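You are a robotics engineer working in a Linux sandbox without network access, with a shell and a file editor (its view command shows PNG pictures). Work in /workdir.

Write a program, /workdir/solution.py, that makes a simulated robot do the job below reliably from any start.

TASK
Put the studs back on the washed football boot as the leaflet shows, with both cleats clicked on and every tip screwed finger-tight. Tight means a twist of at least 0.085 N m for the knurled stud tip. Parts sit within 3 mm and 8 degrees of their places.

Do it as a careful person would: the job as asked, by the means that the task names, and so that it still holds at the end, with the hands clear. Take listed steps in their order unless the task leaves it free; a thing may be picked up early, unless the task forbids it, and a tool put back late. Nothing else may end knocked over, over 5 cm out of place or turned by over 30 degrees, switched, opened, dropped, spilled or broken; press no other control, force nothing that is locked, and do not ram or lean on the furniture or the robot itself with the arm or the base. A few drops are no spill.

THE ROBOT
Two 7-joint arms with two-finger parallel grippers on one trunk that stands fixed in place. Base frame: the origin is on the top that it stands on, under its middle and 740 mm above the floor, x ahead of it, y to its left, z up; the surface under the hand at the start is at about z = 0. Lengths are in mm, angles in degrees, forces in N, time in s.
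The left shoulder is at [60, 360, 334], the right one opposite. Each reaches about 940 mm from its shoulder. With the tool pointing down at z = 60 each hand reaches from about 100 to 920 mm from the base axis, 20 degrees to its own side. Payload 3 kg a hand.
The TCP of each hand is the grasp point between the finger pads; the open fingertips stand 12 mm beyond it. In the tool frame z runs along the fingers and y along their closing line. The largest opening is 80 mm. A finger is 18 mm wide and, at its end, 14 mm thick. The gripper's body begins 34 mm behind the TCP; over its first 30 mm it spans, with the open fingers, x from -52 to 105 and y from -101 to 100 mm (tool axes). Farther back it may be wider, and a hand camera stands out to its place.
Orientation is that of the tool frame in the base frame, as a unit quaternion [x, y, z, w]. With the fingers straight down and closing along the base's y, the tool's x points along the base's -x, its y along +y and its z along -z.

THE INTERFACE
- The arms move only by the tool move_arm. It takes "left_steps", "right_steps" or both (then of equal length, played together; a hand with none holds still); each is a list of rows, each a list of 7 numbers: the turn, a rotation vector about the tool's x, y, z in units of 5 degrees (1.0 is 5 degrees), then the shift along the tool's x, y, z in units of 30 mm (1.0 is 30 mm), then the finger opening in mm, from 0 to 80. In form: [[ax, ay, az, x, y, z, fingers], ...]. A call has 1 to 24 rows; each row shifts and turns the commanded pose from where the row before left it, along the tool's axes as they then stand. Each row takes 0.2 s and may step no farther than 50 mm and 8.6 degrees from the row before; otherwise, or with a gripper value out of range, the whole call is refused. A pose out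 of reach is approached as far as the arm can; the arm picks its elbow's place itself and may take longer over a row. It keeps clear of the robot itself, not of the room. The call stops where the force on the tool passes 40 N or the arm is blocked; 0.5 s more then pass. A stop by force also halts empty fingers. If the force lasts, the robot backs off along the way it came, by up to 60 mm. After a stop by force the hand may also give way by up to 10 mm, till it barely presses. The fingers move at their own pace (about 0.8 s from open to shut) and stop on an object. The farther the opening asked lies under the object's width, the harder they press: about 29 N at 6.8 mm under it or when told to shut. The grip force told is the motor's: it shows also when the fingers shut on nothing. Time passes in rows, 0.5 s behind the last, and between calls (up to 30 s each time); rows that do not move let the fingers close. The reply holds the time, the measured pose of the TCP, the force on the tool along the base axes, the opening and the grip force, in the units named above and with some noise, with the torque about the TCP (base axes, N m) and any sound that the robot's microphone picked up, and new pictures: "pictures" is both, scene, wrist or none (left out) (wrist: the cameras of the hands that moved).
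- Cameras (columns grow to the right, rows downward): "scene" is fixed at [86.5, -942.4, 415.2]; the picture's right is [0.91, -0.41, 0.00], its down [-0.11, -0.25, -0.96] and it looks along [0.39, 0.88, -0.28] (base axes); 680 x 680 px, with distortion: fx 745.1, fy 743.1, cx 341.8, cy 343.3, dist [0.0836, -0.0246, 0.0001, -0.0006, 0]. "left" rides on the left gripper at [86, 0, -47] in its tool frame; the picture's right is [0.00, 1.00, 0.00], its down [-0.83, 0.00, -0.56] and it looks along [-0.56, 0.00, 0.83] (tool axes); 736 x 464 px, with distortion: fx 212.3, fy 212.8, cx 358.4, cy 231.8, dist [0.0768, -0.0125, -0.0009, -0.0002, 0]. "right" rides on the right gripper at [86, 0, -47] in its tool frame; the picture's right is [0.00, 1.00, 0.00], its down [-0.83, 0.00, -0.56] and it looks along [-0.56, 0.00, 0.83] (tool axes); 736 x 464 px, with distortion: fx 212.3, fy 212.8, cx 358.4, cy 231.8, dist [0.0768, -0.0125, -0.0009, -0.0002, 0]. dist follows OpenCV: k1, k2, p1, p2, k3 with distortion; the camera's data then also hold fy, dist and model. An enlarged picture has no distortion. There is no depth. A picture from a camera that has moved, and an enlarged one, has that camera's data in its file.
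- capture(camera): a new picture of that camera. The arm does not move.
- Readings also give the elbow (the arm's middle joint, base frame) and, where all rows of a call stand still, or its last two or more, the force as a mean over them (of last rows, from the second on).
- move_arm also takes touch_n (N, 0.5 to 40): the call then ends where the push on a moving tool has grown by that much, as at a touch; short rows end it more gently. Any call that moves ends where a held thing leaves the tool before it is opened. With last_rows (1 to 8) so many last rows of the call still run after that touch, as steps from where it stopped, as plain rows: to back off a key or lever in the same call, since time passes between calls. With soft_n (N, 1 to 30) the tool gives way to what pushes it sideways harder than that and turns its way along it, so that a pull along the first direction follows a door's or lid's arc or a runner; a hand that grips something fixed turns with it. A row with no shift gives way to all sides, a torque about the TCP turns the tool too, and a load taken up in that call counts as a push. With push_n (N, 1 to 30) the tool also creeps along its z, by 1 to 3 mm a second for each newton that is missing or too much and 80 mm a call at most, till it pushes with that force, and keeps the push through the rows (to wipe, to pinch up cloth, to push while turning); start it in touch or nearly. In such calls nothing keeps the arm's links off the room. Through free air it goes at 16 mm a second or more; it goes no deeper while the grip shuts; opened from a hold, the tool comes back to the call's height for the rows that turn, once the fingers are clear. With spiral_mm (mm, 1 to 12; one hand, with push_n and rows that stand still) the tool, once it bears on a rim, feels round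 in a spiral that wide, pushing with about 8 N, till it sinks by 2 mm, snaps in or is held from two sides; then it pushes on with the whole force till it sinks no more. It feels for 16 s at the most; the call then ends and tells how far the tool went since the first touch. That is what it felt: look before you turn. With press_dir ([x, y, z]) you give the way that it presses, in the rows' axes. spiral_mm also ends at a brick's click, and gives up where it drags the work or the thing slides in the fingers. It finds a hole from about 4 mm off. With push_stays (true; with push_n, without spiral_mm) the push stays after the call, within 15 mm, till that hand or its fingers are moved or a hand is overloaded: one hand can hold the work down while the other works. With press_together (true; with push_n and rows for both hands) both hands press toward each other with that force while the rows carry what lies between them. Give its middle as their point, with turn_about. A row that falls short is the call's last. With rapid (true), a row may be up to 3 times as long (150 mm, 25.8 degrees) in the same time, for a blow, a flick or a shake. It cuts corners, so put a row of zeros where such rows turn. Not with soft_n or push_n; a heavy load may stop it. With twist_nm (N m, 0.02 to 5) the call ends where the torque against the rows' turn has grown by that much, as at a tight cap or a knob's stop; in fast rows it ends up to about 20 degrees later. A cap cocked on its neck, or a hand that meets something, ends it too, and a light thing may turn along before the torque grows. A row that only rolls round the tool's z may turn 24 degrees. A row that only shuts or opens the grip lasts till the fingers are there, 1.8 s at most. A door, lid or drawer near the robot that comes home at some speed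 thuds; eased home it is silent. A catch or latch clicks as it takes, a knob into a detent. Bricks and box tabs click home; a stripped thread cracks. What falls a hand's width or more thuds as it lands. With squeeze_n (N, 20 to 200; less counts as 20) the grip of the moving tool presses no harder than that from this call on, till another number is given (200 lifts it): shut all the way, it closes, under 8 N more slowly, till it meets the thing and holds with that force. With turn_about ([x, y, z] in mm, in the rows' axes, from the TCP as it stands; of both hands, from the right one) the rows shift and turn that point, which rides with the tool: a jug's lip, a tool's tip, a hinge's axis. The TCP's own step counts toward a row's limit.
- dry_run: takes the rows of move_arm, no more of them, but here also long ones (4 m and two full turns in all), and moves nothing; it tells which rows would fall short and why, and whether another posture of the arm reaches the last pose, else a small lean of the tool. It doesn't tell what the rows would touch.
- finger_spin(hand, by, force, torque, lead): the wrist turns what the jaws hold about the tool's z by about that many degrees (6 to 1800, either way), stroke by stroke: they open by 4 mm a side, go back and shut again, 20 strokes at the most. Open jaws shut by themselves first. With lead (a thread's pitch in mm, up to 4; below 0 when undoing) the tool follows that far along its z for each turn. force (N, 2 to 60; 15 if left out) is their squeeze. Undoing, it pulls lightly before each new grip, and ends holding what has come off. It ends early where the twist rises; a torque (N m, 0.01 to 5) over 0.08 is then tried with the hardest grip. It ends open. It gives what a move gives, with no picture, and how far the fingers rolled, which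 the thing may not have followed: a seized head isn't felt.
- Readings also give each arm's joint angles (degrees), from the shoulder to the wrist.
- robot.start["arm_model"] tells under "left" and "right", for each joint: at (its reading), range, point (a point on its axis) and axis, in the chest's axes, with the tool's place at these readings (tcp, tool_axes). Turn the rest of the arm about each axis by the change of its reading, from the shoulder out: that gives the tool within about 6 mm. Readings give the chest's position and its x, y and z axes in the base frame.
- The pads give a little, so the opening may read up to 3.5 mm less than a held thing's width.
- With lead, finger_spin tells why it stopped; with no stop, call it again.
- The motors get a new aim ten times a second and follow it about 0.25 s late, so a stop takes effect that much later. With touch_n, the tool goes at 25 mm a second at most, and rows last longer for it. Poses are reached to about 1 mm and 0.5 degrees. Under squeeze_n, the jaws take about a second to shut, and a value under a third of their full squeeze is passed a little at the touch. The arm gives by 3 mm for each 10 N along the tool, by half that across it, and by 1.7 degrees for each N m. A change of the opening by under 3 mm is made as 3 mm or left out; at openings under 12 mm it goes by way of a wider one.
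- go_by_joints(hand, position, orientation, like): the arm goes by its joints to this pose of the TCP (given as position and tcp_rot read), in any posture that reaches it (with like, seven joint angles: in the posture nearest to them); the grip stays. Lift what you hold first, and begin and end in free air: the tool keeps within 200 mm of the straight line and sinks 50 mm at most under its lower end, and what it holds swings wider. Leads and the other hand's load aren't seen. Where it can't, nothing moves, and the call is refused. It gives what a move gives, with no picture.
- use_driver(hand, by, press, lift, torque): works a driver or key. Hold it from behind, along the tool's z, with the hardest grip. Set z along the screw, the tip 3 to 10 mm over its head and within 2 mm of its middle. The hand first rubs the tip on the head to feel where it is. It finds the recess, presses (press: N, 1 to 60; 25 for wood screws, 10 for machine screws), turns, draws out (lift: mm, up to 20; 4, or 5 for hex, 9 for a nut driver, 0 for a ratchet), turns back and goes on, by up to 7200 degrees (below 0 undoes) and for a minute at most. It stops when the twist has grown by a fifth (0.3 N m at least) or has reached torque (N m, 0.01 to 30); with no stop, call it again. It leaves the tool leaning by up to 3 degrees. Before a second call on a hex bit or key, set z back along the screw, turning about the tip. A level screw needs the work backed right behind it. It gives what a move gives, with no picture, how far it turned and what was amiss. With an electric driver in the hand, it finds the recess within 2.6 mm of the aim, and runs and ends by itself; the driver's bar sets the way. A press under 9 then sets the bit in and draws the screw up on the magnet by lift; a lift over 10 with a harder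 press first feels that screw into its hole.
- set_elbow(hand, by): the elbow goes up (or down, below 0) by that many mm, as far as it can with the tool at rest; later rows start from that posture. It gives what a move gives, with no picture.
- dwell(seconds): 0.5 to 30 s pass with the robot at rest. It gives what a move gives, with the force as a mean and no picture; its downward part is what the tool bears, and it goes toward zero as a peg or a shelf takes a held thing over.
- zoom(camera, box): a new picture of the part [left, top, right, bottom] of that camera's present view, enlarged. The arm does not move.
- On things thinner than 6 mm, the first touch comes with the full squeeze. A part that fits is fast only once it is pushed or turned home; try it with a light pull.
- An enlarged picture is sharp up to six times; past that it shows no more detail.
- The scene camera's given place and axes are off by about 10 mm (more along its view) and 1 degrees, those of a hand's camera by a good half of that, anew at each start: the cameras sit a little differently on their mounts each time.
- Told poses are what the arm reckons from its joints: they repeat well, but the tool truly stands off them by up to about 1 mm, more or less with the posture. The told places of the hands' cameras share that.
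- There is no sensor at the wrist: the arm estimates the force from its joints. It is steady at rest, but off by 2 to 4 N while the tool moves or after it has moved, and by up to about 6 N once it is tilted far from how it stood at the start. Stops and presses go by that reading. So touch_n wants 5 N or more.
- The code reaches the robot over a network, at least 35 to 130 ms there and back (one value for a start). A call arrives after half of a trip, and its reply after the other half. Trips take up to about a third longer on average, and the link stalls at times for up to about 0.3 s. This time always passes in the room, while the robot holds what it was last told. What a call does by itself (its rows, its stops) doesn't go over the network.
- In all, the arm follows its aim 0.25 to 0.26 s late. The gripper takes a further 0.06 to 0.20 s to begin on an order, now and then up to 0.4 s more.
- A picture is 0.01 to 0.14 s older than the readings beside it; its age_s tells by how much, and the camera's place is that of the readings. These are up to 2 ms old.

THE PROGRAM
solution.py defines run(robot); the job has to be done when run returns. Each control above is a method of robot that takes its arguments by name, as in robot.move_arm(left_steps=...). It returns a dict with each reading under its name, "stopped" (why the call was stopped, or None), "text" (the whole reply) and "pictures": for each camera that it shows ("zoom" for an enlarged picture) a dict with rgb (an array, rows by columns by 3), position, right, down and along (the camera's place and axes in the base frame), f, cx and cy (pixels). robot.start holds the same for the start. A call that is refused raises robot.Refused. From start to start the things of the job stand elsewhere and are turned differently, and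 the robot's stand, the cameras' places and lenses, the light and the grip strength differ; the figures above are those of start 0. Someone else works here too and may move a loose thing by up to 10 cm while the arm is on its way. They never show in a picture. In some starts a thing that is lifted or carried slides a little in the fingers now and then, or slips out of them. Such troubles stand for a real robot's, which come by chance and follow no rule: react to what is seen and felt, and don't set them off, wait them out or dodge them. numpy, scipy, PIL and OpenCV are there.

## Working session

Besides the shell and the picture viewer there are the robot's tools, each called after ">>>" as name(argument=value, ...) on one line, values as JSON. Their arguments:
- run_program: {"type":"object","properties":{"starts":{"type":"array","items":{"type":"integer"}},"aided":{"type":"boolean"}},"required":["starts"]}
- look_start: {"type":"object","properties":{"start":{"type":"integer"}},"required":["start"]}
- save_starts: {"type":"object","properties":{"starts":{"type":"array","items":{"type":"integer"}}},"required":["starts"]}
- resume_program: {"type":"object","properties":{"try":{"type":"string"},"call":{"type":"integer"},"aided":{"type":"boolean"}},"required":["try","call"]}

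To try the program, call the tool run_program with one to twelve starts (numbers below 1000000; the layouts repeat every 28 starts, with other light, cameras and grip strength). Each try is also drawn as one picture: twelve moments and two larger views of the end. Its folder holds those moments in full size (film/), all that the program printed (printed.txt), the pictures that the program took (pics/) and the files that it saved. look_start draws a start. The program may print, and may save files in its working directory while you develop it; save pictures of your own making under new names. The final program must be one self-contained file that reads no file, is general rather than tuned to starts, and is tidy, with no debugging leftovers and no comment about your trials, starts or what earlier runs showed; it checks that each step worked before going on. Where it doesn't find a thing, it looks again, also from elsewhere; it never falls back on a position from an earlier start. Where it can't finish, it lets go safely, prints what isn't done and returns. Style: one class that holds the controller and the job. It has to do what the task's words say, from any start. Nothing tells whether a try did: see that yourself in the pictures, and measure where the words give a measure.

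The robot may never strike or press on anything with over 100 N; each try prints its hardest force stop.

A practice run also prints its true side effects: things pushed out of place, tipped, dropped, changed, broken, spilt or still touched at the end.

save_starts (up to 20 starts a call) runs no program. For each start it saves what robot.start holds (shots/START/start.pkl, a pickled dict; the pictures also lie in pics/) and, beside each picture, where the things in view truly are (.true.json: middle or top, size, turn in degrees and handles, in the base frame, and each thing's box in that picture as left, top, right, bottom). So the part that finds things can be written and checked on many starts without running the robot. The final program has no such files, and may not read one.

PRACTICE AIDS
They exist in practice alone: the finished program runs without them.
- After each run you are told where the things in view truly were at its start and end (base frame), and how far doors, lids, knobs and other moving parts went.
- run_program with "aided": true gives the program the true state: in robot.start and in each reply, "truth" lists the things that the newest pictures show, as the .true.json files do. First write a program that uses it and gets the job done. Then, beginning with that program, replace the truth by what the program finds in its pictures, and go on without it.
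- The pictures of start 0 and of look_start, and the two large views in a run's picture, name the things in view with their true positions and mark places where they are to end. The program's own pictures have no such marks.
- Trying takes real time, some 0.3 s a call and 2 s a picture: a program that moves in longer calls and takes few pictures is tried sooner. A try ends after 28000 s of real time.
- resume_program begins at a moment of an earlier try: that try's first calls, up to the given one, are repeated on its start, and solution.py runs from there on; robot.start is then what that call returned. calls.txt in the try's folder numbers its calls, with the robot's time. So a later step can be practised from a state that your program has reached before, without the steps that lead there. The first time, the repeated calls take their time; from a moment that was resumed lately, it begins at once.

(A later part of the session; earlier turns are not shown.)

```bash
cd /workdir && sed -n 420,780p job.py
```

```text
            start = node

    def sweep(self, hand, poses, **options):
        """Moves the tool through the poses, from where it is measured to be."""
        here, now = self.pose(hand)
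        rows = []
        for place, axes in poses:
            spin = Rotation.from_matrix(now.T @ axes).as_rotvec(degrees=True)
            rows.append([*spin / 5, *now.T @ (place - here) / 30, self.opening[hand]])
            here, now = place, axes
        return self.call("move_arm", **{f"{hand}_steps": np.array(rows).tolist()}, **options)

    def glide(self, hand, place, axes=None, step=30.0, **options):
        """Moves the tool in a straight line."""
        here, now = self.pose(hand)
        spin = Rotation.from_matrix(now.T @ (now if axes is None else axes)).as_rotvec(degrees=True)
        count = int(np.clip(np.ceil(max(np.linalg.norm(place - here) / step, np.linalg.norm(spin) / 6)), 1, 24))
        return self.sweep(hand, [(here + share * (place - here), now @ Rotation.from_rotvec(share * spin, degrees=True).as_matrix())
                                 for share in np.arange(1, count + 1) / count], **options)

    def fingers(self, hand, opening, **options):
        """Opens or shuts the fingers and tells the opening that they reach."""
        self.opening[hand] = float(opening)
        self.call("move_arm", **{f"{hand}_steps": [[0.0] * 6 + [float(opening)]] * 2}, **options)
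        return self.state[f"{hand}_width"]

    def best_posture(self, hand, place, axes, clearance=15.0):
        """The easiest posture for a pose that keeps its distance, with its strain, or None."""
        options = self.postures(hand, place, axes)
        if len(options):
            options = options[np.argsort(self.strain(hand, options))][::max(1, len(options) // 40)]
            gaps = self.arm_clearance(hand, options, PARKED)
            costs = np.where(gaps > clearance, self.strain(hand, options) + np.clip(1 - gaps / 50, 0, 1), np.inf)
            if np.isfinite(costs.min()):
                return options[costs.argmin()], costs.min()
        return None

    def park(self, hand):
        """Folds an arm up and out of the other arm's way."""
        if abs(self.joints(hand) - PARKED)[:6].max() > 8:
            self.travel(hand, np.r_[PARKED[:6], np.clip(self.joints(hand)[6], -120, 60)])

    # ------------------------------------------------------------------ cameras

    def lens_in_tool(self, hand):
        """A hand camera's data, with its told place and axes in the tool frame."""
        picture = self.state["pictures"][hand]
        place, axes = self.pose(hand)
        return {**picture, "hand": hand, "position": (picture["position"] - place) @ axes,
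                **{key: picture[key] @ axes for key in ("right", "down", "along")}}

    def lens_at(self, hand, place, axes):
        """A hand camera's data for a pose of the tool."""
        lens = self.lens[hand]
        return {**lens, "position": place + axes @ lens["position"],
                **{key: axes @ lens[key] for key in ("right", "down", "along")}}

    def viewpoint(self, picture, mount=None):
        """Where a picture was truly taken from: its told place and axes, corrected by the mount's error."""
        mount = self.mount[picture["hand"]] if mount is None else mount
        axes = np.array([picture["right"], picture["down"], picture["along"]]).T
        return picture["position"] + axes @ mount[:3], axes @ Rotation.from_rotvec(mount[3:], degrees=True).as_matrix()

    def project(self, picture, points, mount=None):
        """Pixels of points; those behind the camera or far outside its view come out far off the picture."""
        place, axes = self.viewpoint(picture, mount)
        seen = (points - place) @ axes
        flat = seen[..., :2] / np.maximum(seen[..., 2:], 1e-3)
        if "dist" in picture:
            k1, k2, p1, p2 = picture["dist"][:4]
            square = np.minimum((flat ** 2).sum(-1, keepdims=True), 4.5)
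            flat = flat * (1 + k1 * square + k2 * square ** 2 + 2 * np.clip(flat, -2, 2) @ [[p2], [p1]]) + square * [p2, p1]
        return np.clip(flat * [picture["f"], picture.get("fy", picture["f"])] + [picture["cx"], picture["cy"]], -9e3, 9e3)

    @staticmethod
    def within(picture, pixels, border=0):
        return ((pixels >= border) & (pixels <= np.subtract(picture["rgb"].shape[1::-1], 1 + border))).all(-1)

    def photograph(self, hand, box=None):
        """A picture of a hand's camera, or of a box in its view, without the camera's colour cast."""
        reply = self.robot.capture(camera=hand) if box is None else self.robot.zoom(camera=hand, box=box)
        picture, = reply["pictures"].values()
        return {**picture, "rgb": picture["rgb"] / self.tint[hand], "hand": hand, "opening": self.opening[hand],
                "arms": {h: self.joints(h) for h in HANDS}}

    def zoom(self, hand, points, margin):
        """An enlarged picture that shows the points with a margin around them."""
        lens = self.lens_at(hand, *self.pose(hand))
        corners = np.reshape(points, (-1, 1, 3)) + margin * np.vstack([np.eye(3), -np.eye(3)])
        pixels = self.project(lens, corners.reshape(-1, 3))
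        full = np.array(lens["rgb"].shape[1::-1], float)
        size = full * np.clip((np.ptp(pixels, axis=0) / full).max(), 1 / 6, 1)
        corner = np.clip((pixels.min(0) + pixels.max(0) - size) / 2, 0, full - size)
        return self.photograph(hand, np.r_[corner, corner + size].astype(int).tolist())

    def in_sight(self, picture, points):
        """Which points lie in the picture and are hidden neither by the room nor by the arms."""
        shown = self.within(picture, self.project(picture, points), 16)
        ends = points[shown]
        sight = self.viewpoint(picture)[0] - ends
        rays = ends[:, None] + sight[:, None] * np.linspace(0, 0.9, 45)[:, None] ** 1.5
        lens = self.lens[picture["hand"]]
        in_tool = -sight @ self.viewpoint(picture)[1] @ [lens["right"], lens["down"], lens["along"]]
        gaps = [self.room_distance(rays).min(1), self.stud_distance(rays).min(1),
                *(self.base_distance(h, rays).min(1) for h in HANDS),
                np.where(abs(in_tool[:, 1]) < -in_tool[:, 0] * (picture["opening"] / 2 + 26) / 77,
                         in_tool[:, 2] + 0.85 * in_tool[:, 0], 1)]
        for hand, joints in picture["arms"].items():
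            balls, radii = (self.arm_balls if hand == picture["hand"] else self.all_balls)(hand, joints)
            offsets = balls - ends[:, None]
            shares = np.clip(np.einsum("nki,ni->nk", offsets, sight) / (sight ** 2).sum(1, keepdims=True), 0, 0.9)
            gaps.append((np.linalg.norm(offsets - shares[..., None] * sight[:, None], axis=-1) - radii).min(1))
        shown[shown] = np.minimum.reduce(gaps) > 0
        return shown

    def sight_map(self, picture, grid):
        """Which points of a fine grid are in sight."""
        coarse = self.in_sight(picture, grid[3::6, 3::6]).astype(np.uint8)
        return cv2.resize(coarse, grid.shape[1::-1], interpolation=cv2.INTER_NEAREST) > 0

    @staticmethod
    def level_grid(middle, half, pitch):
        """A level grid of points about a middle; its rows run along y and its columns along x."""
        xs, ys = (np.arange(-round(h / pitch), round(h / pitch) + 1) * pitch for h in np.broadcast_to(half, 2))
        return np.stack([*np.meshgrid(xs, ys), np.zeros((len(ys), len(xs)))], axis=-1) + middle

    def sample(self, picture, grid, image=None):
        """The picture's colours, or the values of an image made from it, at a grid of points."""
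        image = (picture["rgb"] if image is None else image).astype(np.float32)
        pixels = self.project(picture, grid).astype(np.float32)
        return cv2.remap(image, pixels, None, cv2.INTER_LINEAR, borderMode=cv2.BORDER_REPLICATE)

    def vantage(self, hand, target, distances, yaws, tilts, raised=0.0):
        """The easiest posture, or None, in which the target shows so many degrees over the picture's middle."""
        lens, found = self.lens[hand], []
        sight = self.turn(1, raised) @ lens["along"]
        for distance, yaw, tilt in itertools.product(distances, yaws, tilts):
            axes = self.attitude(yaw, tilt)
            posture = self.best_posture(hand, target - axes @ (lens["position"] + distance * sight), axes)
            if posture and self.free_air(hand, posture[0])[0] > 15:
                found.append(posture)
        return min(found, key=lambda posture: posture[1])[0] if found else None

    def look_down(self, hand, target, heights):
        """Brings a hand's camera about straight over the target, and tells whether it could."""
        self.park(self.other(hand))
        posture = self.vantage(hand, target, heights, (0, 180, -25, 25, 155, 205), (14, 22), raised=15)
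        if posture is not None:
            self.travel(hand, posture)
            self.call("dwell", seconds=0.5)
        return posture is not None

    # ------------------------------------------------------------------ the boot and the leaflet

    @staticmethod
    def greenness(rgb):
        red, green, blue = np.moveaxis(rgb.astype(np.float32), -1, 0)
        return (green - np.maximum(red, blue)) / (green + 12)

    def spot_boot(self, picture):
        """The boot's (x, y, yaw) from the green patch of its sole and the brass on it, or None."""
        def brass(pose):
            windows = [self.sample(picture, self.level_grid(bush, 8, 1.0)) for bush in self.placed(BUSHES, pose)]
            return sum((window[..., 0] / (window[..., 1] + 1)).max() for window in windows)

        grid = self.level_grid([400, 0, SOLE], (400, 700), 2.0)
        green = (self.greenness(self.sample(picture, grid)) > 0.12).astype(np.uint8)
        count, labels = cv2.connectedComponents(cv2.morphologyEx(green, cv2.MORPH_OPEN, np.ones((3, 3))))
        for points in (grid[labels == label][:, :2] for label in range(1, count)):
            (x, y), size, turned = cv2.minAreaRect(points.astype(np.float32))
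            if 230 < max(size) < 280 and 75 < min(size) < 112 and 4 * len(points) > 0.6 * size[0] * size[1]:
                yaw = (turned + 90 * (size[0] < size[1])) % 180 - 90
                return np.array(max((x, y, yaw), (x, y, yaw + 180), key=brass))
        return None

    def spot_leaflet(self, picture):
        """The leaflet's (x, y, yaw) from the pattern of its green drawings, or None."""
        green = np.clip(self.greenness(picture["rgb"]), 0.03, 0.12)
        slant = np.array([[0, 1, 0], [np.cos(LEAFLET_LEAN), 0, np.sin(LEAFLET_LEAN)], [0, 0, 0]])
        pose, quality = np.array([490.0, -100, 0]), 0.0
        for pitch, ahead, aside, swing in ((8, 200, 480, 24), (3, 15, 24, 4)):
            face = self.level_grid([0, 120, 0], (216, 120), pitch)[..., None, :2]
            pattern = (np.linalg.norm((face - DRAWINGS[:, :2]) / DRAWINGS[:, 2:], axis=-1).min(-1) < 1).astype(np.float32)
            strip = self.level_grid([0, 120, 0], (216 + aside, 120), pitch) @ slant
            found = []
            for shift in itertools.product(range(-ahead, ahead + 1, pitch), [0], np.arange(-swing, swing + 1, pitch / 3)):
                seen = self.sample(picture, self.placed(strip, pose + shift), green)
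                match = cv2.matchTemplate(seen, pattern, cv2.TM_CCOEFF_NORMED)[0]
                foot = self.placed(np.array([0, pitch * match.argmax() - aside, 0]), pose + shift)
                found.append((match.max(), *foot[:2], pose[2] + shift[2]))
            quality, *pose = max(found)
            pose = np.array(pose)
        return pose if quality > 0.48 else None

    def get_bearings(self, hand):
        """Finds the camera's colour cast, the boot and the leaflet from high above; then calibrates the camera."""
        for x, y in ((310, -40), (380, -180), (330, 140), (250, -100)):
            if not self.look_down(hand, np.array([x, y, 0.0]), (480, 520)):
                continue
            picture = self.photograph(hand)
            table = self.level_grid([280, 0, 5], (180, 450), 8)
            grey = np.median(self.sample(picture, table)[self.in_sight(picture, table)], axis=0)
            self.tint[hand] *= grey / grey.mean()
            picture["rgb"] /= grey / grey.mean()
            boot = self.spot_boot(picture)
            if self.leaflet is None:
                self.leaflet = self.spot_leaflet(picture)
            if boot is not None and self.leaflet is not None:
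                self.boot = boot
                self.calibrate(hand)
                self.boot = self.sole[hand][:3].copy()
                leaflet = self.spot_leaflet(picture)
                self.leaflet = self.leaflet if leaflet is None else leaflet
                return
        raise Trouble(f"the {hand} camera does not find the boot and the leaflet")

    def bush_ring(self, picture, near, reach, collared=False):
        """Where a bush's brass ring shows in the level plane through near, with the match's quality.

        Inside a collar the ring's outer edge takes on the collar's colour, so there its hole is matched.
        """
        pitch = 0.15
        red, green, _ = np.moveaxis(self.sample(picture, self.level_grid(near, reach + 6.9, pitch)), -1, 0)
        brass = np.clip(((red - green) / (red + green + 10) - 0.01) / 0.08, 0, 1)
        radius = np.linalg.norm(self.level_grid([0, 0, 0], 6.9, pitch), axis=-1)
        if collared:
            ring, hole = np.interp(radius, [2.3, 2.8, 3.5, 4.2], [0, 1, 1, 0]), np.interp(radius, [2.1, 2.6], [1, 0])
            match = cv2.matchTemplate(brass, np.float32(ring / ring.sum() - hole / hole.sum()), cv2.TM_CCORR)
        else:
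            ring = np.interp(radius, [2.8, 3.1, 4.8, 5.1], [0, 1, 1, 0])
            match = cv2.matchTemplate(brass, np.float32(ring), cv2.TM_CCOEFF_NORMED)
        row, column = np.add(np.unravel_index(match[1:-1, 1:-1].argmax(), np.subtract(match.shape, 2)), 1)
        peak = [index + 0.5 * (a - c) / min(a - 2 * b + c, -1e-6) for index, (a, b, c) in
                ((column, match[row, column - 1:column + 2]), (row, match[row - 1:row + 2, column]))]
        return near + np.r_[(np.array(peak) - (len(match) - 1) / 2) * pitch, 0], match[row, column]

    def on_sole(self, hand, points, sole=None):
        """Points of the boot's frame as this arm reckons them."""
        sole = self.sole[hand] if sole is None else sole
        return self.placed(points, sole) + sole[3] * UP

    def calibrate(self, hand):
        """Looks at the bushes from several sides to find both the sole's pose and the camera's mount."""
        self.sole[hand] = np.r_[self.boot, 0.0]
        middle = self.on_sole(hand, BUSHES.mean(0))
        heading = np.degrees(np.arctan2(*(middle - self.shoulder[hand])[1::-1]))
        sightings, views = [], 0
        for distance, swing, tilt in ((0, 0, 0), (150, -70, 25), (150, 0, 0), (150, 80, 35), (330, 160, 20), (150, 160, 5),
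                                      (150, 110, -10), (150, 30, 40)):
            if distance:
                yaws = heading + MIRROR[hand][0] * (swing + np.array([-15, 0, 15]))
                posture = self.vantage(hand, middle, distance + np.array([0, 30, 65]), yaws, (tilt - 8, tilt, tilt + 8))
                if posture is None:
                    continue
                self.travel(hand, posture)
                self.call("dwell", seconds=0.5)
            before = len(sightings)
            for group in (BUSHES[:2], BUSHES[2:]):
                picture = self.zoom(hand, self.on_sole(hand, group), 20)
                for bush in group:
                    ring, quality = self.bush_ring(picture, self.on_sole(hand, bush), 14 if views < 4 else 5)
                    if quality > 0.55:
                        sightings.append((picture, bush, self.project(picture, ring), views))
            if len(sightings) >= before + 3:
                views += 1
                error = self.adjust(hand, sightings)
                if views >= 5 and error < 0.2:
                    return
            else:
                del sightings[before:]
        if views < 4 or error > 0.4:
            del self.sole[hand]
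            raise Trouble(f"the {hand} camera does not make out the bushes")

    def adjust(self, hand, sightings):
        """Fits the mount and the sole's pose to sighted bushes and tells the usual miss in mm."""
        views = sightings[-1][3] + 1

        def misses(values):
            mount, sole, wobble = values[:6], values[6:10], values[10:].reshape(views, 3)
            seen = [(self.project(picture, self.on_sole(hand, bush, sole) + wobble[view], mount) - pixel) * 170 / picture["f"]
                    for picture, bush, pixel, view in sightings]
            return np.r_[np.ravel(seen) / 0.07, wobble.ravel() / 0.25, mount / [8, 8, 8, 1, 1, 1], sole[3] / 0.8]

        fit = least_squares(misses, np.r_[self.mount[hand], self.sole[hand], np.zeros(3 * views)], loss="soft_l1", f_scale=2)
        self.mount[hand], self.sole[hand] = fit.x[:6], fit.x[6:10]
        return 0.07 * np.median(abs(fit.fun[:2 * len(sightings)]))

    # ------------------------------------------------------------------ outlines of the turned parts

    def outline(self, picture, part, jaws=None):
        """Points (from its middle) and tangents of the edges that a part shows; jaws may hide some of them."""
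        profile, middle, axis = SHAPES[part["kind"]]["profile"], part["at"], part["axis"]
        eye = self.viewpoint(picture)[0] - middle
        toward = self.unit(eye - (eye @ axis) * axis + 1e-6 * np.cross(axis, [0.6, 0.8, 0]))
        frame = np.array([toward, np.cross(axis, toward), axis])
        eye = frame @ eye
        points, tangents = [], []
        for radius, level in profile[profile[:, 0] > 0]:
            angles = np.linspace(0, 2 * np.pi, int(7 * radius), endpoint=False)
            points.append(np.c_[radius * np.cos(angles), radius * np.sin(angles), np.full(len(angles), level)])
            tangents.append(np.c_[-np.sin(angles), np.cos(angles), 0 * angles])
        for (r0, h0), (r1, h1) in zip(profile, profile[1:]):
            cosine = (r0 + (r1 - r0) * (eye[2] - h0) / (h1 - h0)) / max(eye[0], 1e-6) if h1 > h0 else 2
            for sine in np.sqrt(1 - cosine ** 2) * np.array([1, -1]) if abs(cosine) < 1 else ():
                ends = np.array([[r0 * cosine, r0 * sine, h0], [r1 * cosine, r1 * sine, h1]])
                points.append(np.linspace(*ends, int((h1 - h0) / 0.9) + 2)[1:-1])
                tangents.append(np.tile(self.unit(ends[1] - ends[0]), (len(points[-1]), 1)))
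        points, tangents = np.vstack(points), np.vstack(tangents)
        sight = points[:, None] + self.unit(eye - points)[:, None] * np.arange(0.4, 20, 0.5)[:, None]
        cells = np.clip(np.stack([sight[..., 2] + 10, np.hypot(sight[..., 0], sight[..., 1])]) * 20, 0, 399).astype(int)
        section = cv2.fillPoly(np.zeros((400, 400), np.uint8), [np.round((profile + [0, 10]) * 20).astype(np.int32)], 1)
        hidden = cv2.erode(section, np.ones((5, 5)))[cells[0], cells[1]].any(1)
        if jaws is not None:
            place, axes, opening = jaws
            x, y, z = np.moveaxis((sight @ frame + middle - place) @ axes, -1, 0)
            hidden |= ((abs(x) < 10) & (z < FINGERTIP + 0.7) & (abs(abs(y) - opening / 2 - 7) < 7.9)).any(1)
        return points[~hidden] @ frame, tangents[~hidden] @ frame

    def edges_in(self, picture, points, tangents):
        """Pixels and normals of edge points."""
        pixels, ahead = self.project(picture, np.array([points, points + 0.1 * tangents]))
        return pixels, self.unit(ahead - pixels)[:, ::-1] * [1, -1]

    def scale_at(self, picture, point):
        """Pixels to the millimetre at a point."""
        place, axes = self.viewpoint(picture)
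        return picture["f"] / max((point - place) @ axes[:, 2], 1.0)

    def cut_out(self, picture, point, radius, scale):
        """The part of an enlarged picture around a point, at no more than so many pixels to the millimetre."""
        factor = min(1.0, scale / self.scale_at(picture, point))
        rgb = cv2.resize(picture["rgb"], None, fx=factor, fy=factor, interpolation=cv2.INTER_AREA)
        half = int(1.3 * radius * factor * self.scale_at(picture, point)) + 1
        left, top = np.round(factor * self.project(picture, point)) - half
        rgb = cv2.warpAffine(rgb, np.array([[1, 0, -left], [0, 1, -top]]), (2 * half, 2 * half), borderMode=cv2.BORDER_REPLICATE)
        return {**picture, "rgb": rgb, "f": picture["f"] * factor,
                "cx": (picture["cx"] + 0.5) * factor - 0.5 - left, "cy": (picture["cy"] + 0.5) * factor - 0.5 - top}

    @staticmethod
    def slopes(rgb, blur):
        """Colour gradients across and down a picture, as shares of the brightness."""
        smooth = np.log(cv2.GaussianBlur(rgb.astype(np.float32), (0, 0), blur) + 20)
        return [cv2.Sobel(smooth, cv2.CV_32F, dx, 1 - dx) * blur / 8 for dx in (1, 0)]

    @staticmethod
    def edge_strength(across, down, normals):
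        """From 0 to 1, how well gradients bear out edges with these normals."""
        with_normal = np.linalg.norm(across * normals[..., :1] + down * normals[..., 1:], axis=-1)
        with_edge = np.linalg.norm(across * normals[..., 1:] - down * normals[..., :1], axis=-1)
        clear = np.maximum(with_normal - with_edge, 0)
        return clear / (clear + 0.04)

    def search(self, picture, guesses, reach, jaws=None, plane=np.eye(3)[:2]):
        """Each guess moved, within reach in a plane, to where its outline fits best; the best comes first."""
        shifts = self.level_grid([0, 0, 0], reach, 0.35).reshape(-1, 3)[:, :2]
        shifts = shifts[np.linalg.norm(shifts, axis=1) <= reach] @ plane
        picture = self.cut_out(picture, guesses[0]["at"], reach + 16, 3.5)
        across, down = self.slopes(picture["rgb"], 1.1)
        maps = [self.edge_strength(across, down, np.array([np.cos(a), np.sin(a)])) for a in np.arange(12) * np.pi / 12]
        border = 20
```

```bash
cd /workdir && sed -n 780,1090p job.py
```

```text
        border = 20
        maps = np.pad(np.array(maps, np.float32), [(0, 0), (border, border), (border, border)])
        moved = self.project(picture, guesses[0]["at"] + shifts) - self.project(picture, guesses[0]["at"])
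        span = int(abs(moved).max()) + 2
        columns, rows = np.round(moved).astype(int).T + span
        found = []
        for guess in guesses:
            points, tangents = self.outline(picture, guess, jaws)
            pixels, normals = self.edges_in(picture, points + guess["at"], tangents)
            total = np.zeros((2 * span + 1, 2 * span + 1), np.float32)
            bins = np.round(np.arctan2(normals[:, 1], normals[:, 0]) * 12 / np.pi).astype(int) % 12
            for (column, row), facing in zip(np.round(pixels).astype(int) + border - span, bins):
                window = maps[facing, max(row, 0):row + len(total), max(column, 0):column + len(total)]
                if window.shape == total.shape:
                    total += window
            score = total[rows, columns] / max(len(pixels), 20)
            found.append({**guess, "at": guess["at"] + shifts[score.argmax()], "fit": score.max()})
        return sorted(found, key=lambda part: -part["fit"])

    def refine(self, picture, part, play, hinge=None, jaws=None):
        """The part's pose fitted finely; play holds its likely shifts as rows, and it may turn about the hinge."""
        freedoms = 3 + (hinge is not None)
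        values, sizes = np.zeros(freedoms), np.linalg.norm(play, axis=1)

        def posed(values):
            spin = Rotation.from_rotvec(np.zeros(3) if hinge is None else hinge * values[3] * 8, degrees=True)
            return part["at"] + values[:3] @ self.unit(play), spin.as_matrix()

        def fit(values):
            middle, spin = posed(values)
            pixels, normals = self.edges_in(picture, middle + points @ spin.T, tangents @ spin.T)
            across, down = (cv2.remap(slope, pixels[None].astype(np.float32), None, cv2.INTER_LINEAR)[0] for slope in slopes)
            return self.edge_strength(across, down, normals).mean()

        for blur in (0.3, 0.15):
            middle, spin = posed(values)
            points, tangents = np.array(self.outline(picture, {**part, "at": middle, "axis": spin @ part["axis"]}, jaws)) @ spin
            if len(points) < 10:
                return {**part, "fit": 0.0}
            slopes = self.slopes(picture["rgb"], max(0.9, blur * self.scale_at(picture, middle)))
            simplex = np.vstack([values, values + 1.5 * blur * np.eye(freedoms)])
            values = minimize(lambda v: 0.01 * ((v[:3] / sizes) ** 2).sum() - fit(v), values, method="Nelder-Mead",
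                              options={"initial_simplex": simplex, "xatol": 0.02, "fatol": 1e-3}).x
        middle, spin = posed(values)
        return {**part, "at": middle, "axis": spin @ part["axis"], "fit": fit(values)}

    # ------------------------------------------------------------------ the survey of the table

    def table_grid(self, level, pitch):
        return self.level_grid([self.boot[0] / 2 + 210, self.boot[1], level], (self.boot[0] / 2 + 190, 590), pitch)

    @staticmethod
    def hues(rgb):
        """Masks of the blue, the orange, the wooden and the colourless pixels."""
        red, green, blue = np.moveaxis(np.log(rgb + 6), -1, 0)
        return {"cleat": blue - red > 0.55, "orange": red - green > 0.5,
                "wood": (red - blue > 0.3) & (red - green > 0.06), "grey": abs(red - blue) < 0.25}

    def tiles(self, spot):
        """Enlarged pictures of the table around a spot, by whichever hand can look down on it."""
        for hand in sorted(self.sole, key=lambda h: abs(np.linalg.norm((spot - self.shoulder[h])[:2]) - 480)):
            if self.look_down(hand, spot, (400, 440)):
                return [self.photograph(hand, [left, top, left + 250, top + 157]) for top in (24, 165) for left in (121, 355)]
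        return []

    def find_boards(self, pictures):
        """Notes the poses of the boards that the pictures show in full."""
        grid = self.table_grid(0, 1.0)
        sights = [self.sight_map(picture, grid + 15 * UP) for picture in pictures]
        for name, (length, width, height, _) in BOARDS.items():
            votes = sum(shown & self.hues(self.sample(picture, grid))["wood"] & self.hues(self.sample(picture, grid + height * UP))["wood"]
                        for picture, shown in zip(pictures, sights))
            wood = cv2.morphologyEx((votes > 0.5 * sum(sights)).astype(np.uint8), cv2.MORPH_OPEN, np.ones((5, 5)))
            for contour in cv2.findContours(wood, cv2.RETR_EXTERNAL, cv2.CHAIN_APPROX_NONE)[0]:
                middle, size, turned = cv2.minAreaRect(contour)
                if abs(max(size) - length) < 12 and abs(min(size) - width) < 12:
                    self.boards[name] = np.r_[grid[0, 0, :2] + middle, turned + 90 * (size[0] < size[1])]

    def ground(self, point):
        """The level that a part at this place stands on."""
        for name, pose in self.boards.items():
            if (abs(self.local(point, pose)[:2]) < np.divide(BOARDS[name][:2], 2)).all():
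                return BOARDS[name][3]
        return 0.0

    def round_spots(self, picture):
        """Places where the picture has edges all around, as a small part has, each with its roundness."""
        pitch = 0.8
        grid = self.table_grid(12, pitch)
        shown = self.sight_map(picture, grid)
        if not shown.any():
            return []
        left, top, width, height = cv2.boundingRect(shown.astype(np.uint8))
        grid, shown = (whole[max(top - 15, 0):top + height + 15, max(left - 15, 0):left + width + 15] for whole in (grid, shown))
        across, down = self.slopes(self.sample(picture, grid), 1.5)
        sides = []
        for normal in np.exp(2j * np.pi * np.arange(12) / 12):
            spoke = np.zeros((27, 27), np.uint8)
            for step in np.arange(4.5, 10, 0.4) * normal / pitch:
                spoke[13 + round(step.imag), 13 + round(step.real)] = 1
            sides.append(cv2.dilate(self.edge_strength(across, down, np.array([normal.real, normal.imag])), spoke))
        roundness = cv2.GaussianBlur(np.sort(sides, axis=0)[1:7].mean(0), (0, 0), 2)
        peaks = shown & (roundness > 0.47) & (roundness == cv2.dilate(roundness, np.ones((21, 21))))
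        return zip(grid[peaks], roundness[peaks])

    def stances(self, kind, spot, step):
        """The ways in which a part can rest at a spot, the upright one first."""
        axes = [self.turn(2, heading) @ self.turn(1, tilt) @ UP for tilt in SHAPES[kind]["tilts"]
                for heading in (range(0, 360, step) if tilt % 180 else [0])]
        return [self.resting(kind, spot, axis) for axis in axes]

    def resting(self, kind, spot, axis):
        """A part with this axis that rests on the ground at a spot."""
        part = {"kind": kind, "at": np.r_[spot[:2], 0.0], "axis": axis}
        return {**part, "at": part["at"] + (self.ground(spot) - self.underside(part)) * UP}

    @staticmethod
    def underside(part):
        """The height of a part's lowest point."""
        radius, level = SHAPES[part["kind"]]["profile"].T
        upright = part["axis"][2]
        return part["at"][2] + (level * upright - radius * np.sqrt(max(1 - upright ** 2, 0))).min()

    @staticmethod
    def tilt_of(part):
        return int(round(np.degrees(np.arccos(np.clip(part["axis"][2], -1, 1)))))

    def kinds_at(self, picture, spot):
        """The kinds of part that the colours around a spot allow."""
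        shares = {name: mask.mean() for name, mask in self.hues(self.sample(picture, self.level_grid(spot, 8, 0.6))).items()}
        return [kind for kind in ("cleat", "orange") if shares[kind] > 0.15] or ["tip", "white"] * int(shares["grey"] > 0.2)

    def parts_in(self, picture):
        """The parts that a picture from high above shows. It can't tell how they rest, so they count as upright."""
        eye = self.viewpoint(picture)[0]
        found = []
        for spot, roundness in self.round_spots(picture):
            on_bolt = np.linalg.norm(self.placed(BOLTS, self.boot) - spot, axis=1).min() < 13
            spot = spot + (eye - spot) * (self.ground(spot) + 7 - spot[2]) / (eye[2] - spot[2])
            guesses = [part for kind in self.kinds_at(picture, spot) for part in self.stances(kind, spot, 45)]
            if guesses and not on_bolt:
                best = max(self.search(picture, guesses, 10), key=lambda part: part["fit"] - self.tilt_of(part) % 180 / 900
                           * (part["kind"] != "tip"))
                if best["fit"] > 0.4:
                    found.append({**self.resting(best["kind"], best["at"], UP), "merit": best["fit"] + roundness})
        return found

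    def survey(self, spots):
        """Looks down at the table around the spots and brings the lists of boards and parts up to date."""
        pictures = [picture for spot in spots for picture in self.tiles(np.r_[spot[:2], 0])]
        self.find_boards(pictures)
        around = 15 * np.array([[1, 1, 0], [1, -1, 0], [-1, 1, 0], [-1, -1, 0]])
        unseen = [part for part in self.loose if not any(self.in_sight(p, part["at"] + around).all() for p in pictures)]
        found = sorted(unseen + [part for picture in pictures for part in self.parts_in(picture)], key=lambda p: -p["merit"])
        self.loose = []
        for part in found:
            if all(np.linalg.norm((part["at"] - known["at"])[:2]) > 15 for known in self.loose):
                self.loose.append(part)

    def examine(self, hand, part):
        """Looks closely at a listed part and lists it anew. Tells what it is and how it rests, or None if it is gone."""
        picture = self.zoom(hand, part["at"], 24)
        self.loose = [known for known in self.loose if known is not part]
        guesses = [guess for kind in self.kinds_at(picture, part["at"]) for guess in self.stances(kind, part["at"], 12)]
        if not guesses:
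            return None
        ranked = self.search(picture, guesses, 12)
        likeliest = {(guess["kind"], self.tilt_of(guess)): guess for guess in ranked[::-1]}
        picture = self.cut_out(picture, part["at"], 24, 8)
        best = max((self.refine(picture, guess, np.diag([3, 3, 0.1]), UP if self.tilt_of(guess) % 180 else None)
                    for guess in ranked[1:6] + list(likeliest.values())), key=lambda fitted: fitted["fit"])
        if best["fit"] < 0.36:
            return None
        self.loose.append({**self.resting(best["kind"], best["at"], best["axis"]), "merit": 2.0})
        return self.loose[-1]

    # ------------------------------------------------------------------ ways in and out

    def way_out(self, place, axes, opening):
        """Places that lead the tool from a pose up and back along its fingers into free air, or None."""
        places = np.array([place] + [place + 8 * UP - back * axes[:, 2] for back in range(0, 200, 14)])
        gaps = self.hand_clearance(places, np.tile(axes, (len(places), 1, 1)), opening)
        free = np.flatnonzero(gaps[4:] > 28)
        return (places[:free[0] + 5], gaps[:free[0] + 5].min()) if len(free) else None

    def access(self, hand, place, axes, opening, spare):
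        """The plan for a hand to bring the tool to a pose near the table or the boards without touching, or None."""
        points = self.hand_points(opening) @ axes.T + place
        low = min(points[:len(self.shell), 2].min() - 1, *(self.low_distance(points + shift, spare).min() + 1
                                                           for shift in (0, 8 * UP, 8 * UP - 14 * axes[:, 2])))
        way = self.way_out(place, axes, opening) if low > 1.4 else None
        plan = way and way[1] > 5 and self.reach(hand, way[0], axes)
        return {**plan, "opening": opening, "cost": plan["cost"] + 12 / way[1] + 2 / low} if plan else None

    def reach(self, hand, places, axes):
        """The plan for an arm to come in along the places, which are listed from the inside out, or None."""
        posture = self.best_posture(hand, places[0], axes, clearance=8)
        chain = posture and self.follow(hand, posture[0], [(place, axes) for place in places[1:]])
        if chain is None or self.arm_clearance(hand, chain, PARKED).min() < 8:
            return None
        return {"hand": hand, "places": places, "axes": axes, "door": chain[-1], "cost": posture[1]}

    @staticmethod
    def cheapest(plans):
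        return min(filter(None, plans), key=lambda plan: plan["cost"], default=None)

    def enter(self, plan):
        """Brings the tool in along a plan, till it is a short way from the end."""
        hand = plan["hand"]
        self.park(self.other(hand))
        self.travel(hand, plan["door"])
        self.inside[hand] = plan
        self.glide(hand, plan["places"][4], plan["axes"])

    def leave(self, hand):
        """Takes the tool back out into free air."""
        plan, self.inside[hand] = self.inside[hand], None
        if plan:
            self.ease(hand)
            place = self.pose(hand)[0]
            if place[2] < plan["places"][1][2]:
                self.glide(hand, place + 9 * UP)
            self.glide(hand, plan["places"][-1])

    def ease(self, hand):
        """Backs off upward till the tool no longer presses."""
        for _ in range(3):
            push = self.state[f"{hand}_ft_force"][2]
            if push > 5:
                self.glide(hand, self.pose(hand)[0] + 0.33 * push * UP)

    def settle(self, hand, place, axes=None):
        """Moves the tool to a pose in free air, and trims what the joints' friction leaves."""
        for _ in range(4):
            self.glide(hand, place, axes)
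            if np.linalg.norm((self.pose(hand)[0] - place)[:2]) < 0.35:
                break

    def feel_down(self, hand, level):
        """Lowers the tool to a level or till it touches, and tells whether it touched."""
        return bool(self.glide(hand, np.r_[self.pose(hand)[0][:2], level], step=2, touch_n=6)["stopped"])

    # ------------------------------------------------------------------ gripping and regripping

    def in_tool(self, part, place, axes):
        return {**part, "at": (part["at"] - place) @ axes, "axis": part["axis"] @ axes}

    def in_room(self, held, place, axes):
        return {**held, "at": place + axes @ held["at"], "axis": axes @ held["axis"]}

    @staticmethod
    def lean_of(held):
        """The tilt of the tool at which a held part stands upright."""
        return np.degrees(np.arctan2(held["axis"][0], -held["axis"][2]))

    @staticmethod
    def pad_depth(axes):
        """How far the pads' lowest corner lies under the TCP."""
        return -(np.array([[-9, 0, 10], [-7, 0, FINGERTIP], [7, 0, FINGERTIP], [9, 0, 10]]) @ axes[2]).min()

    def plan_grip(self, hand, part, yaw, tilt):
        """The plan to grip a part's round body: in the pads' grooves if it is in line with them, else beside them."""
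        shape, axes = SHAPES[part["kind"]], self.attitude(yaw, tilt)
        straight = tilt == 0 and self.tilt_of(part) == 0
        aside = -2.5 if self.tilt_of(part) == 90 else -5.5 * np.sign(tilt)
        place = part["at"] + shape["grip"] * part["axis"] - aside * axes[:, 0]
        level = self.underside(part) + (shape["fingertips"] if straight else 1.2) + self.pad_depth(axes)
        place = place - max((place[2] - level) / axes[2, 2], 0 if straight else 8.5) * axes[:, 2]
        plan = self.access(hand, place, axes, shape["width"] + 10, part["at"])
        if plan is None:
            return None
        sight = np.linspace(part["at"], self.lens_at(hand, plan["places"][4], axes)["position"], 30)[1:]
        hidden = min(self.room_distance(sight).min(), self.low_distance(sight[1:], part["at"]).min()) < 6
        return {**plan, "part": part, "yaw": yaw, "tilt": tilt, "straight": straight,
                "held": self.in_tool(part, place, axes), "cost": plan["cost"] + 6 * hidden}

    def grips(self, part, hands, tilts):
        """The best grip for each hand and tilt; those that hold the part most nearly upright come first."""
        if self.tilt_of(part) % 180:
            heading = np.degrees(np.arctan2(*part["axis"][1::-1]))
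            groups = [[heading], [heading + 180]]
        else:
            groups = [range(0, 360, 15)]
        plans = [self.cheapest(self.plan_grip(hand, part, yaw, tilt) for yaw in yaws)
                 for hand, tilt, yaws in itertools.product(hands, tilts, groups)]
        return sorted(filter(None, plans), key=lambda plan: abs(self.lean_of(plan["held"])) / 6 + plan["cost"])

    def free_spots(self, spare):
        """Places with room to set a part down: on the table, the roomiest first, and then on the block."""
        spots = self.level_grid([400, self.boot[1], 5], (240, 480), 40).reshape(-1, 3)
        room = np.minimum.reduce([self.room_distance(spots + 90 * UP) - 25, self.room_distance(spots),
                                  1.5 * self.low_distance(spots, spare),
                                  *(self.base_distance(hand, spots) - 60 for hand in HANDS)])
        stretch = np.max([np.linalg.norm((spots - self.shoulder[hand])[:, :2], axis=1) for hand in HANDS], axis=0)
        order = np.argsort(stretch / 5 - np.minimum(room, 110))
        spots = list(spots[order][room[order] > 50][::2][:24])
        if "block" in self.boards:
            rim = np.array([[x, y, 45] for x in (-64, -25, 25, 64) for y in (-38, 0, 38) if abs(x) == 64 or y])
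            spots += [spot for spot in self.placed(rim, self.boards["block"])
                      if all(np.linalg.norm((spot - part["at"])[:2]) > 30 for part in self.loose)]
        return spots

    def releases(self, hand, held, upright, spare=None):
        """Plans to set a held part down, upright or else as near to lying as the hand can tilt."""
        lean = self.lean_of(held)
        if upright:
            slack = 4 if held["kind"] == "tip" else 18
            tilts = [lean] + [np.sign(lean) * (abs(lean) - slack)] * int(abs(lean) > 30)
        else:
            tilts = [np.clip(lean - np.copysign(90, lean), -28, 44)]
        for tilt, spot in itertools.product(tilts, self.free_spots(spare)):
```

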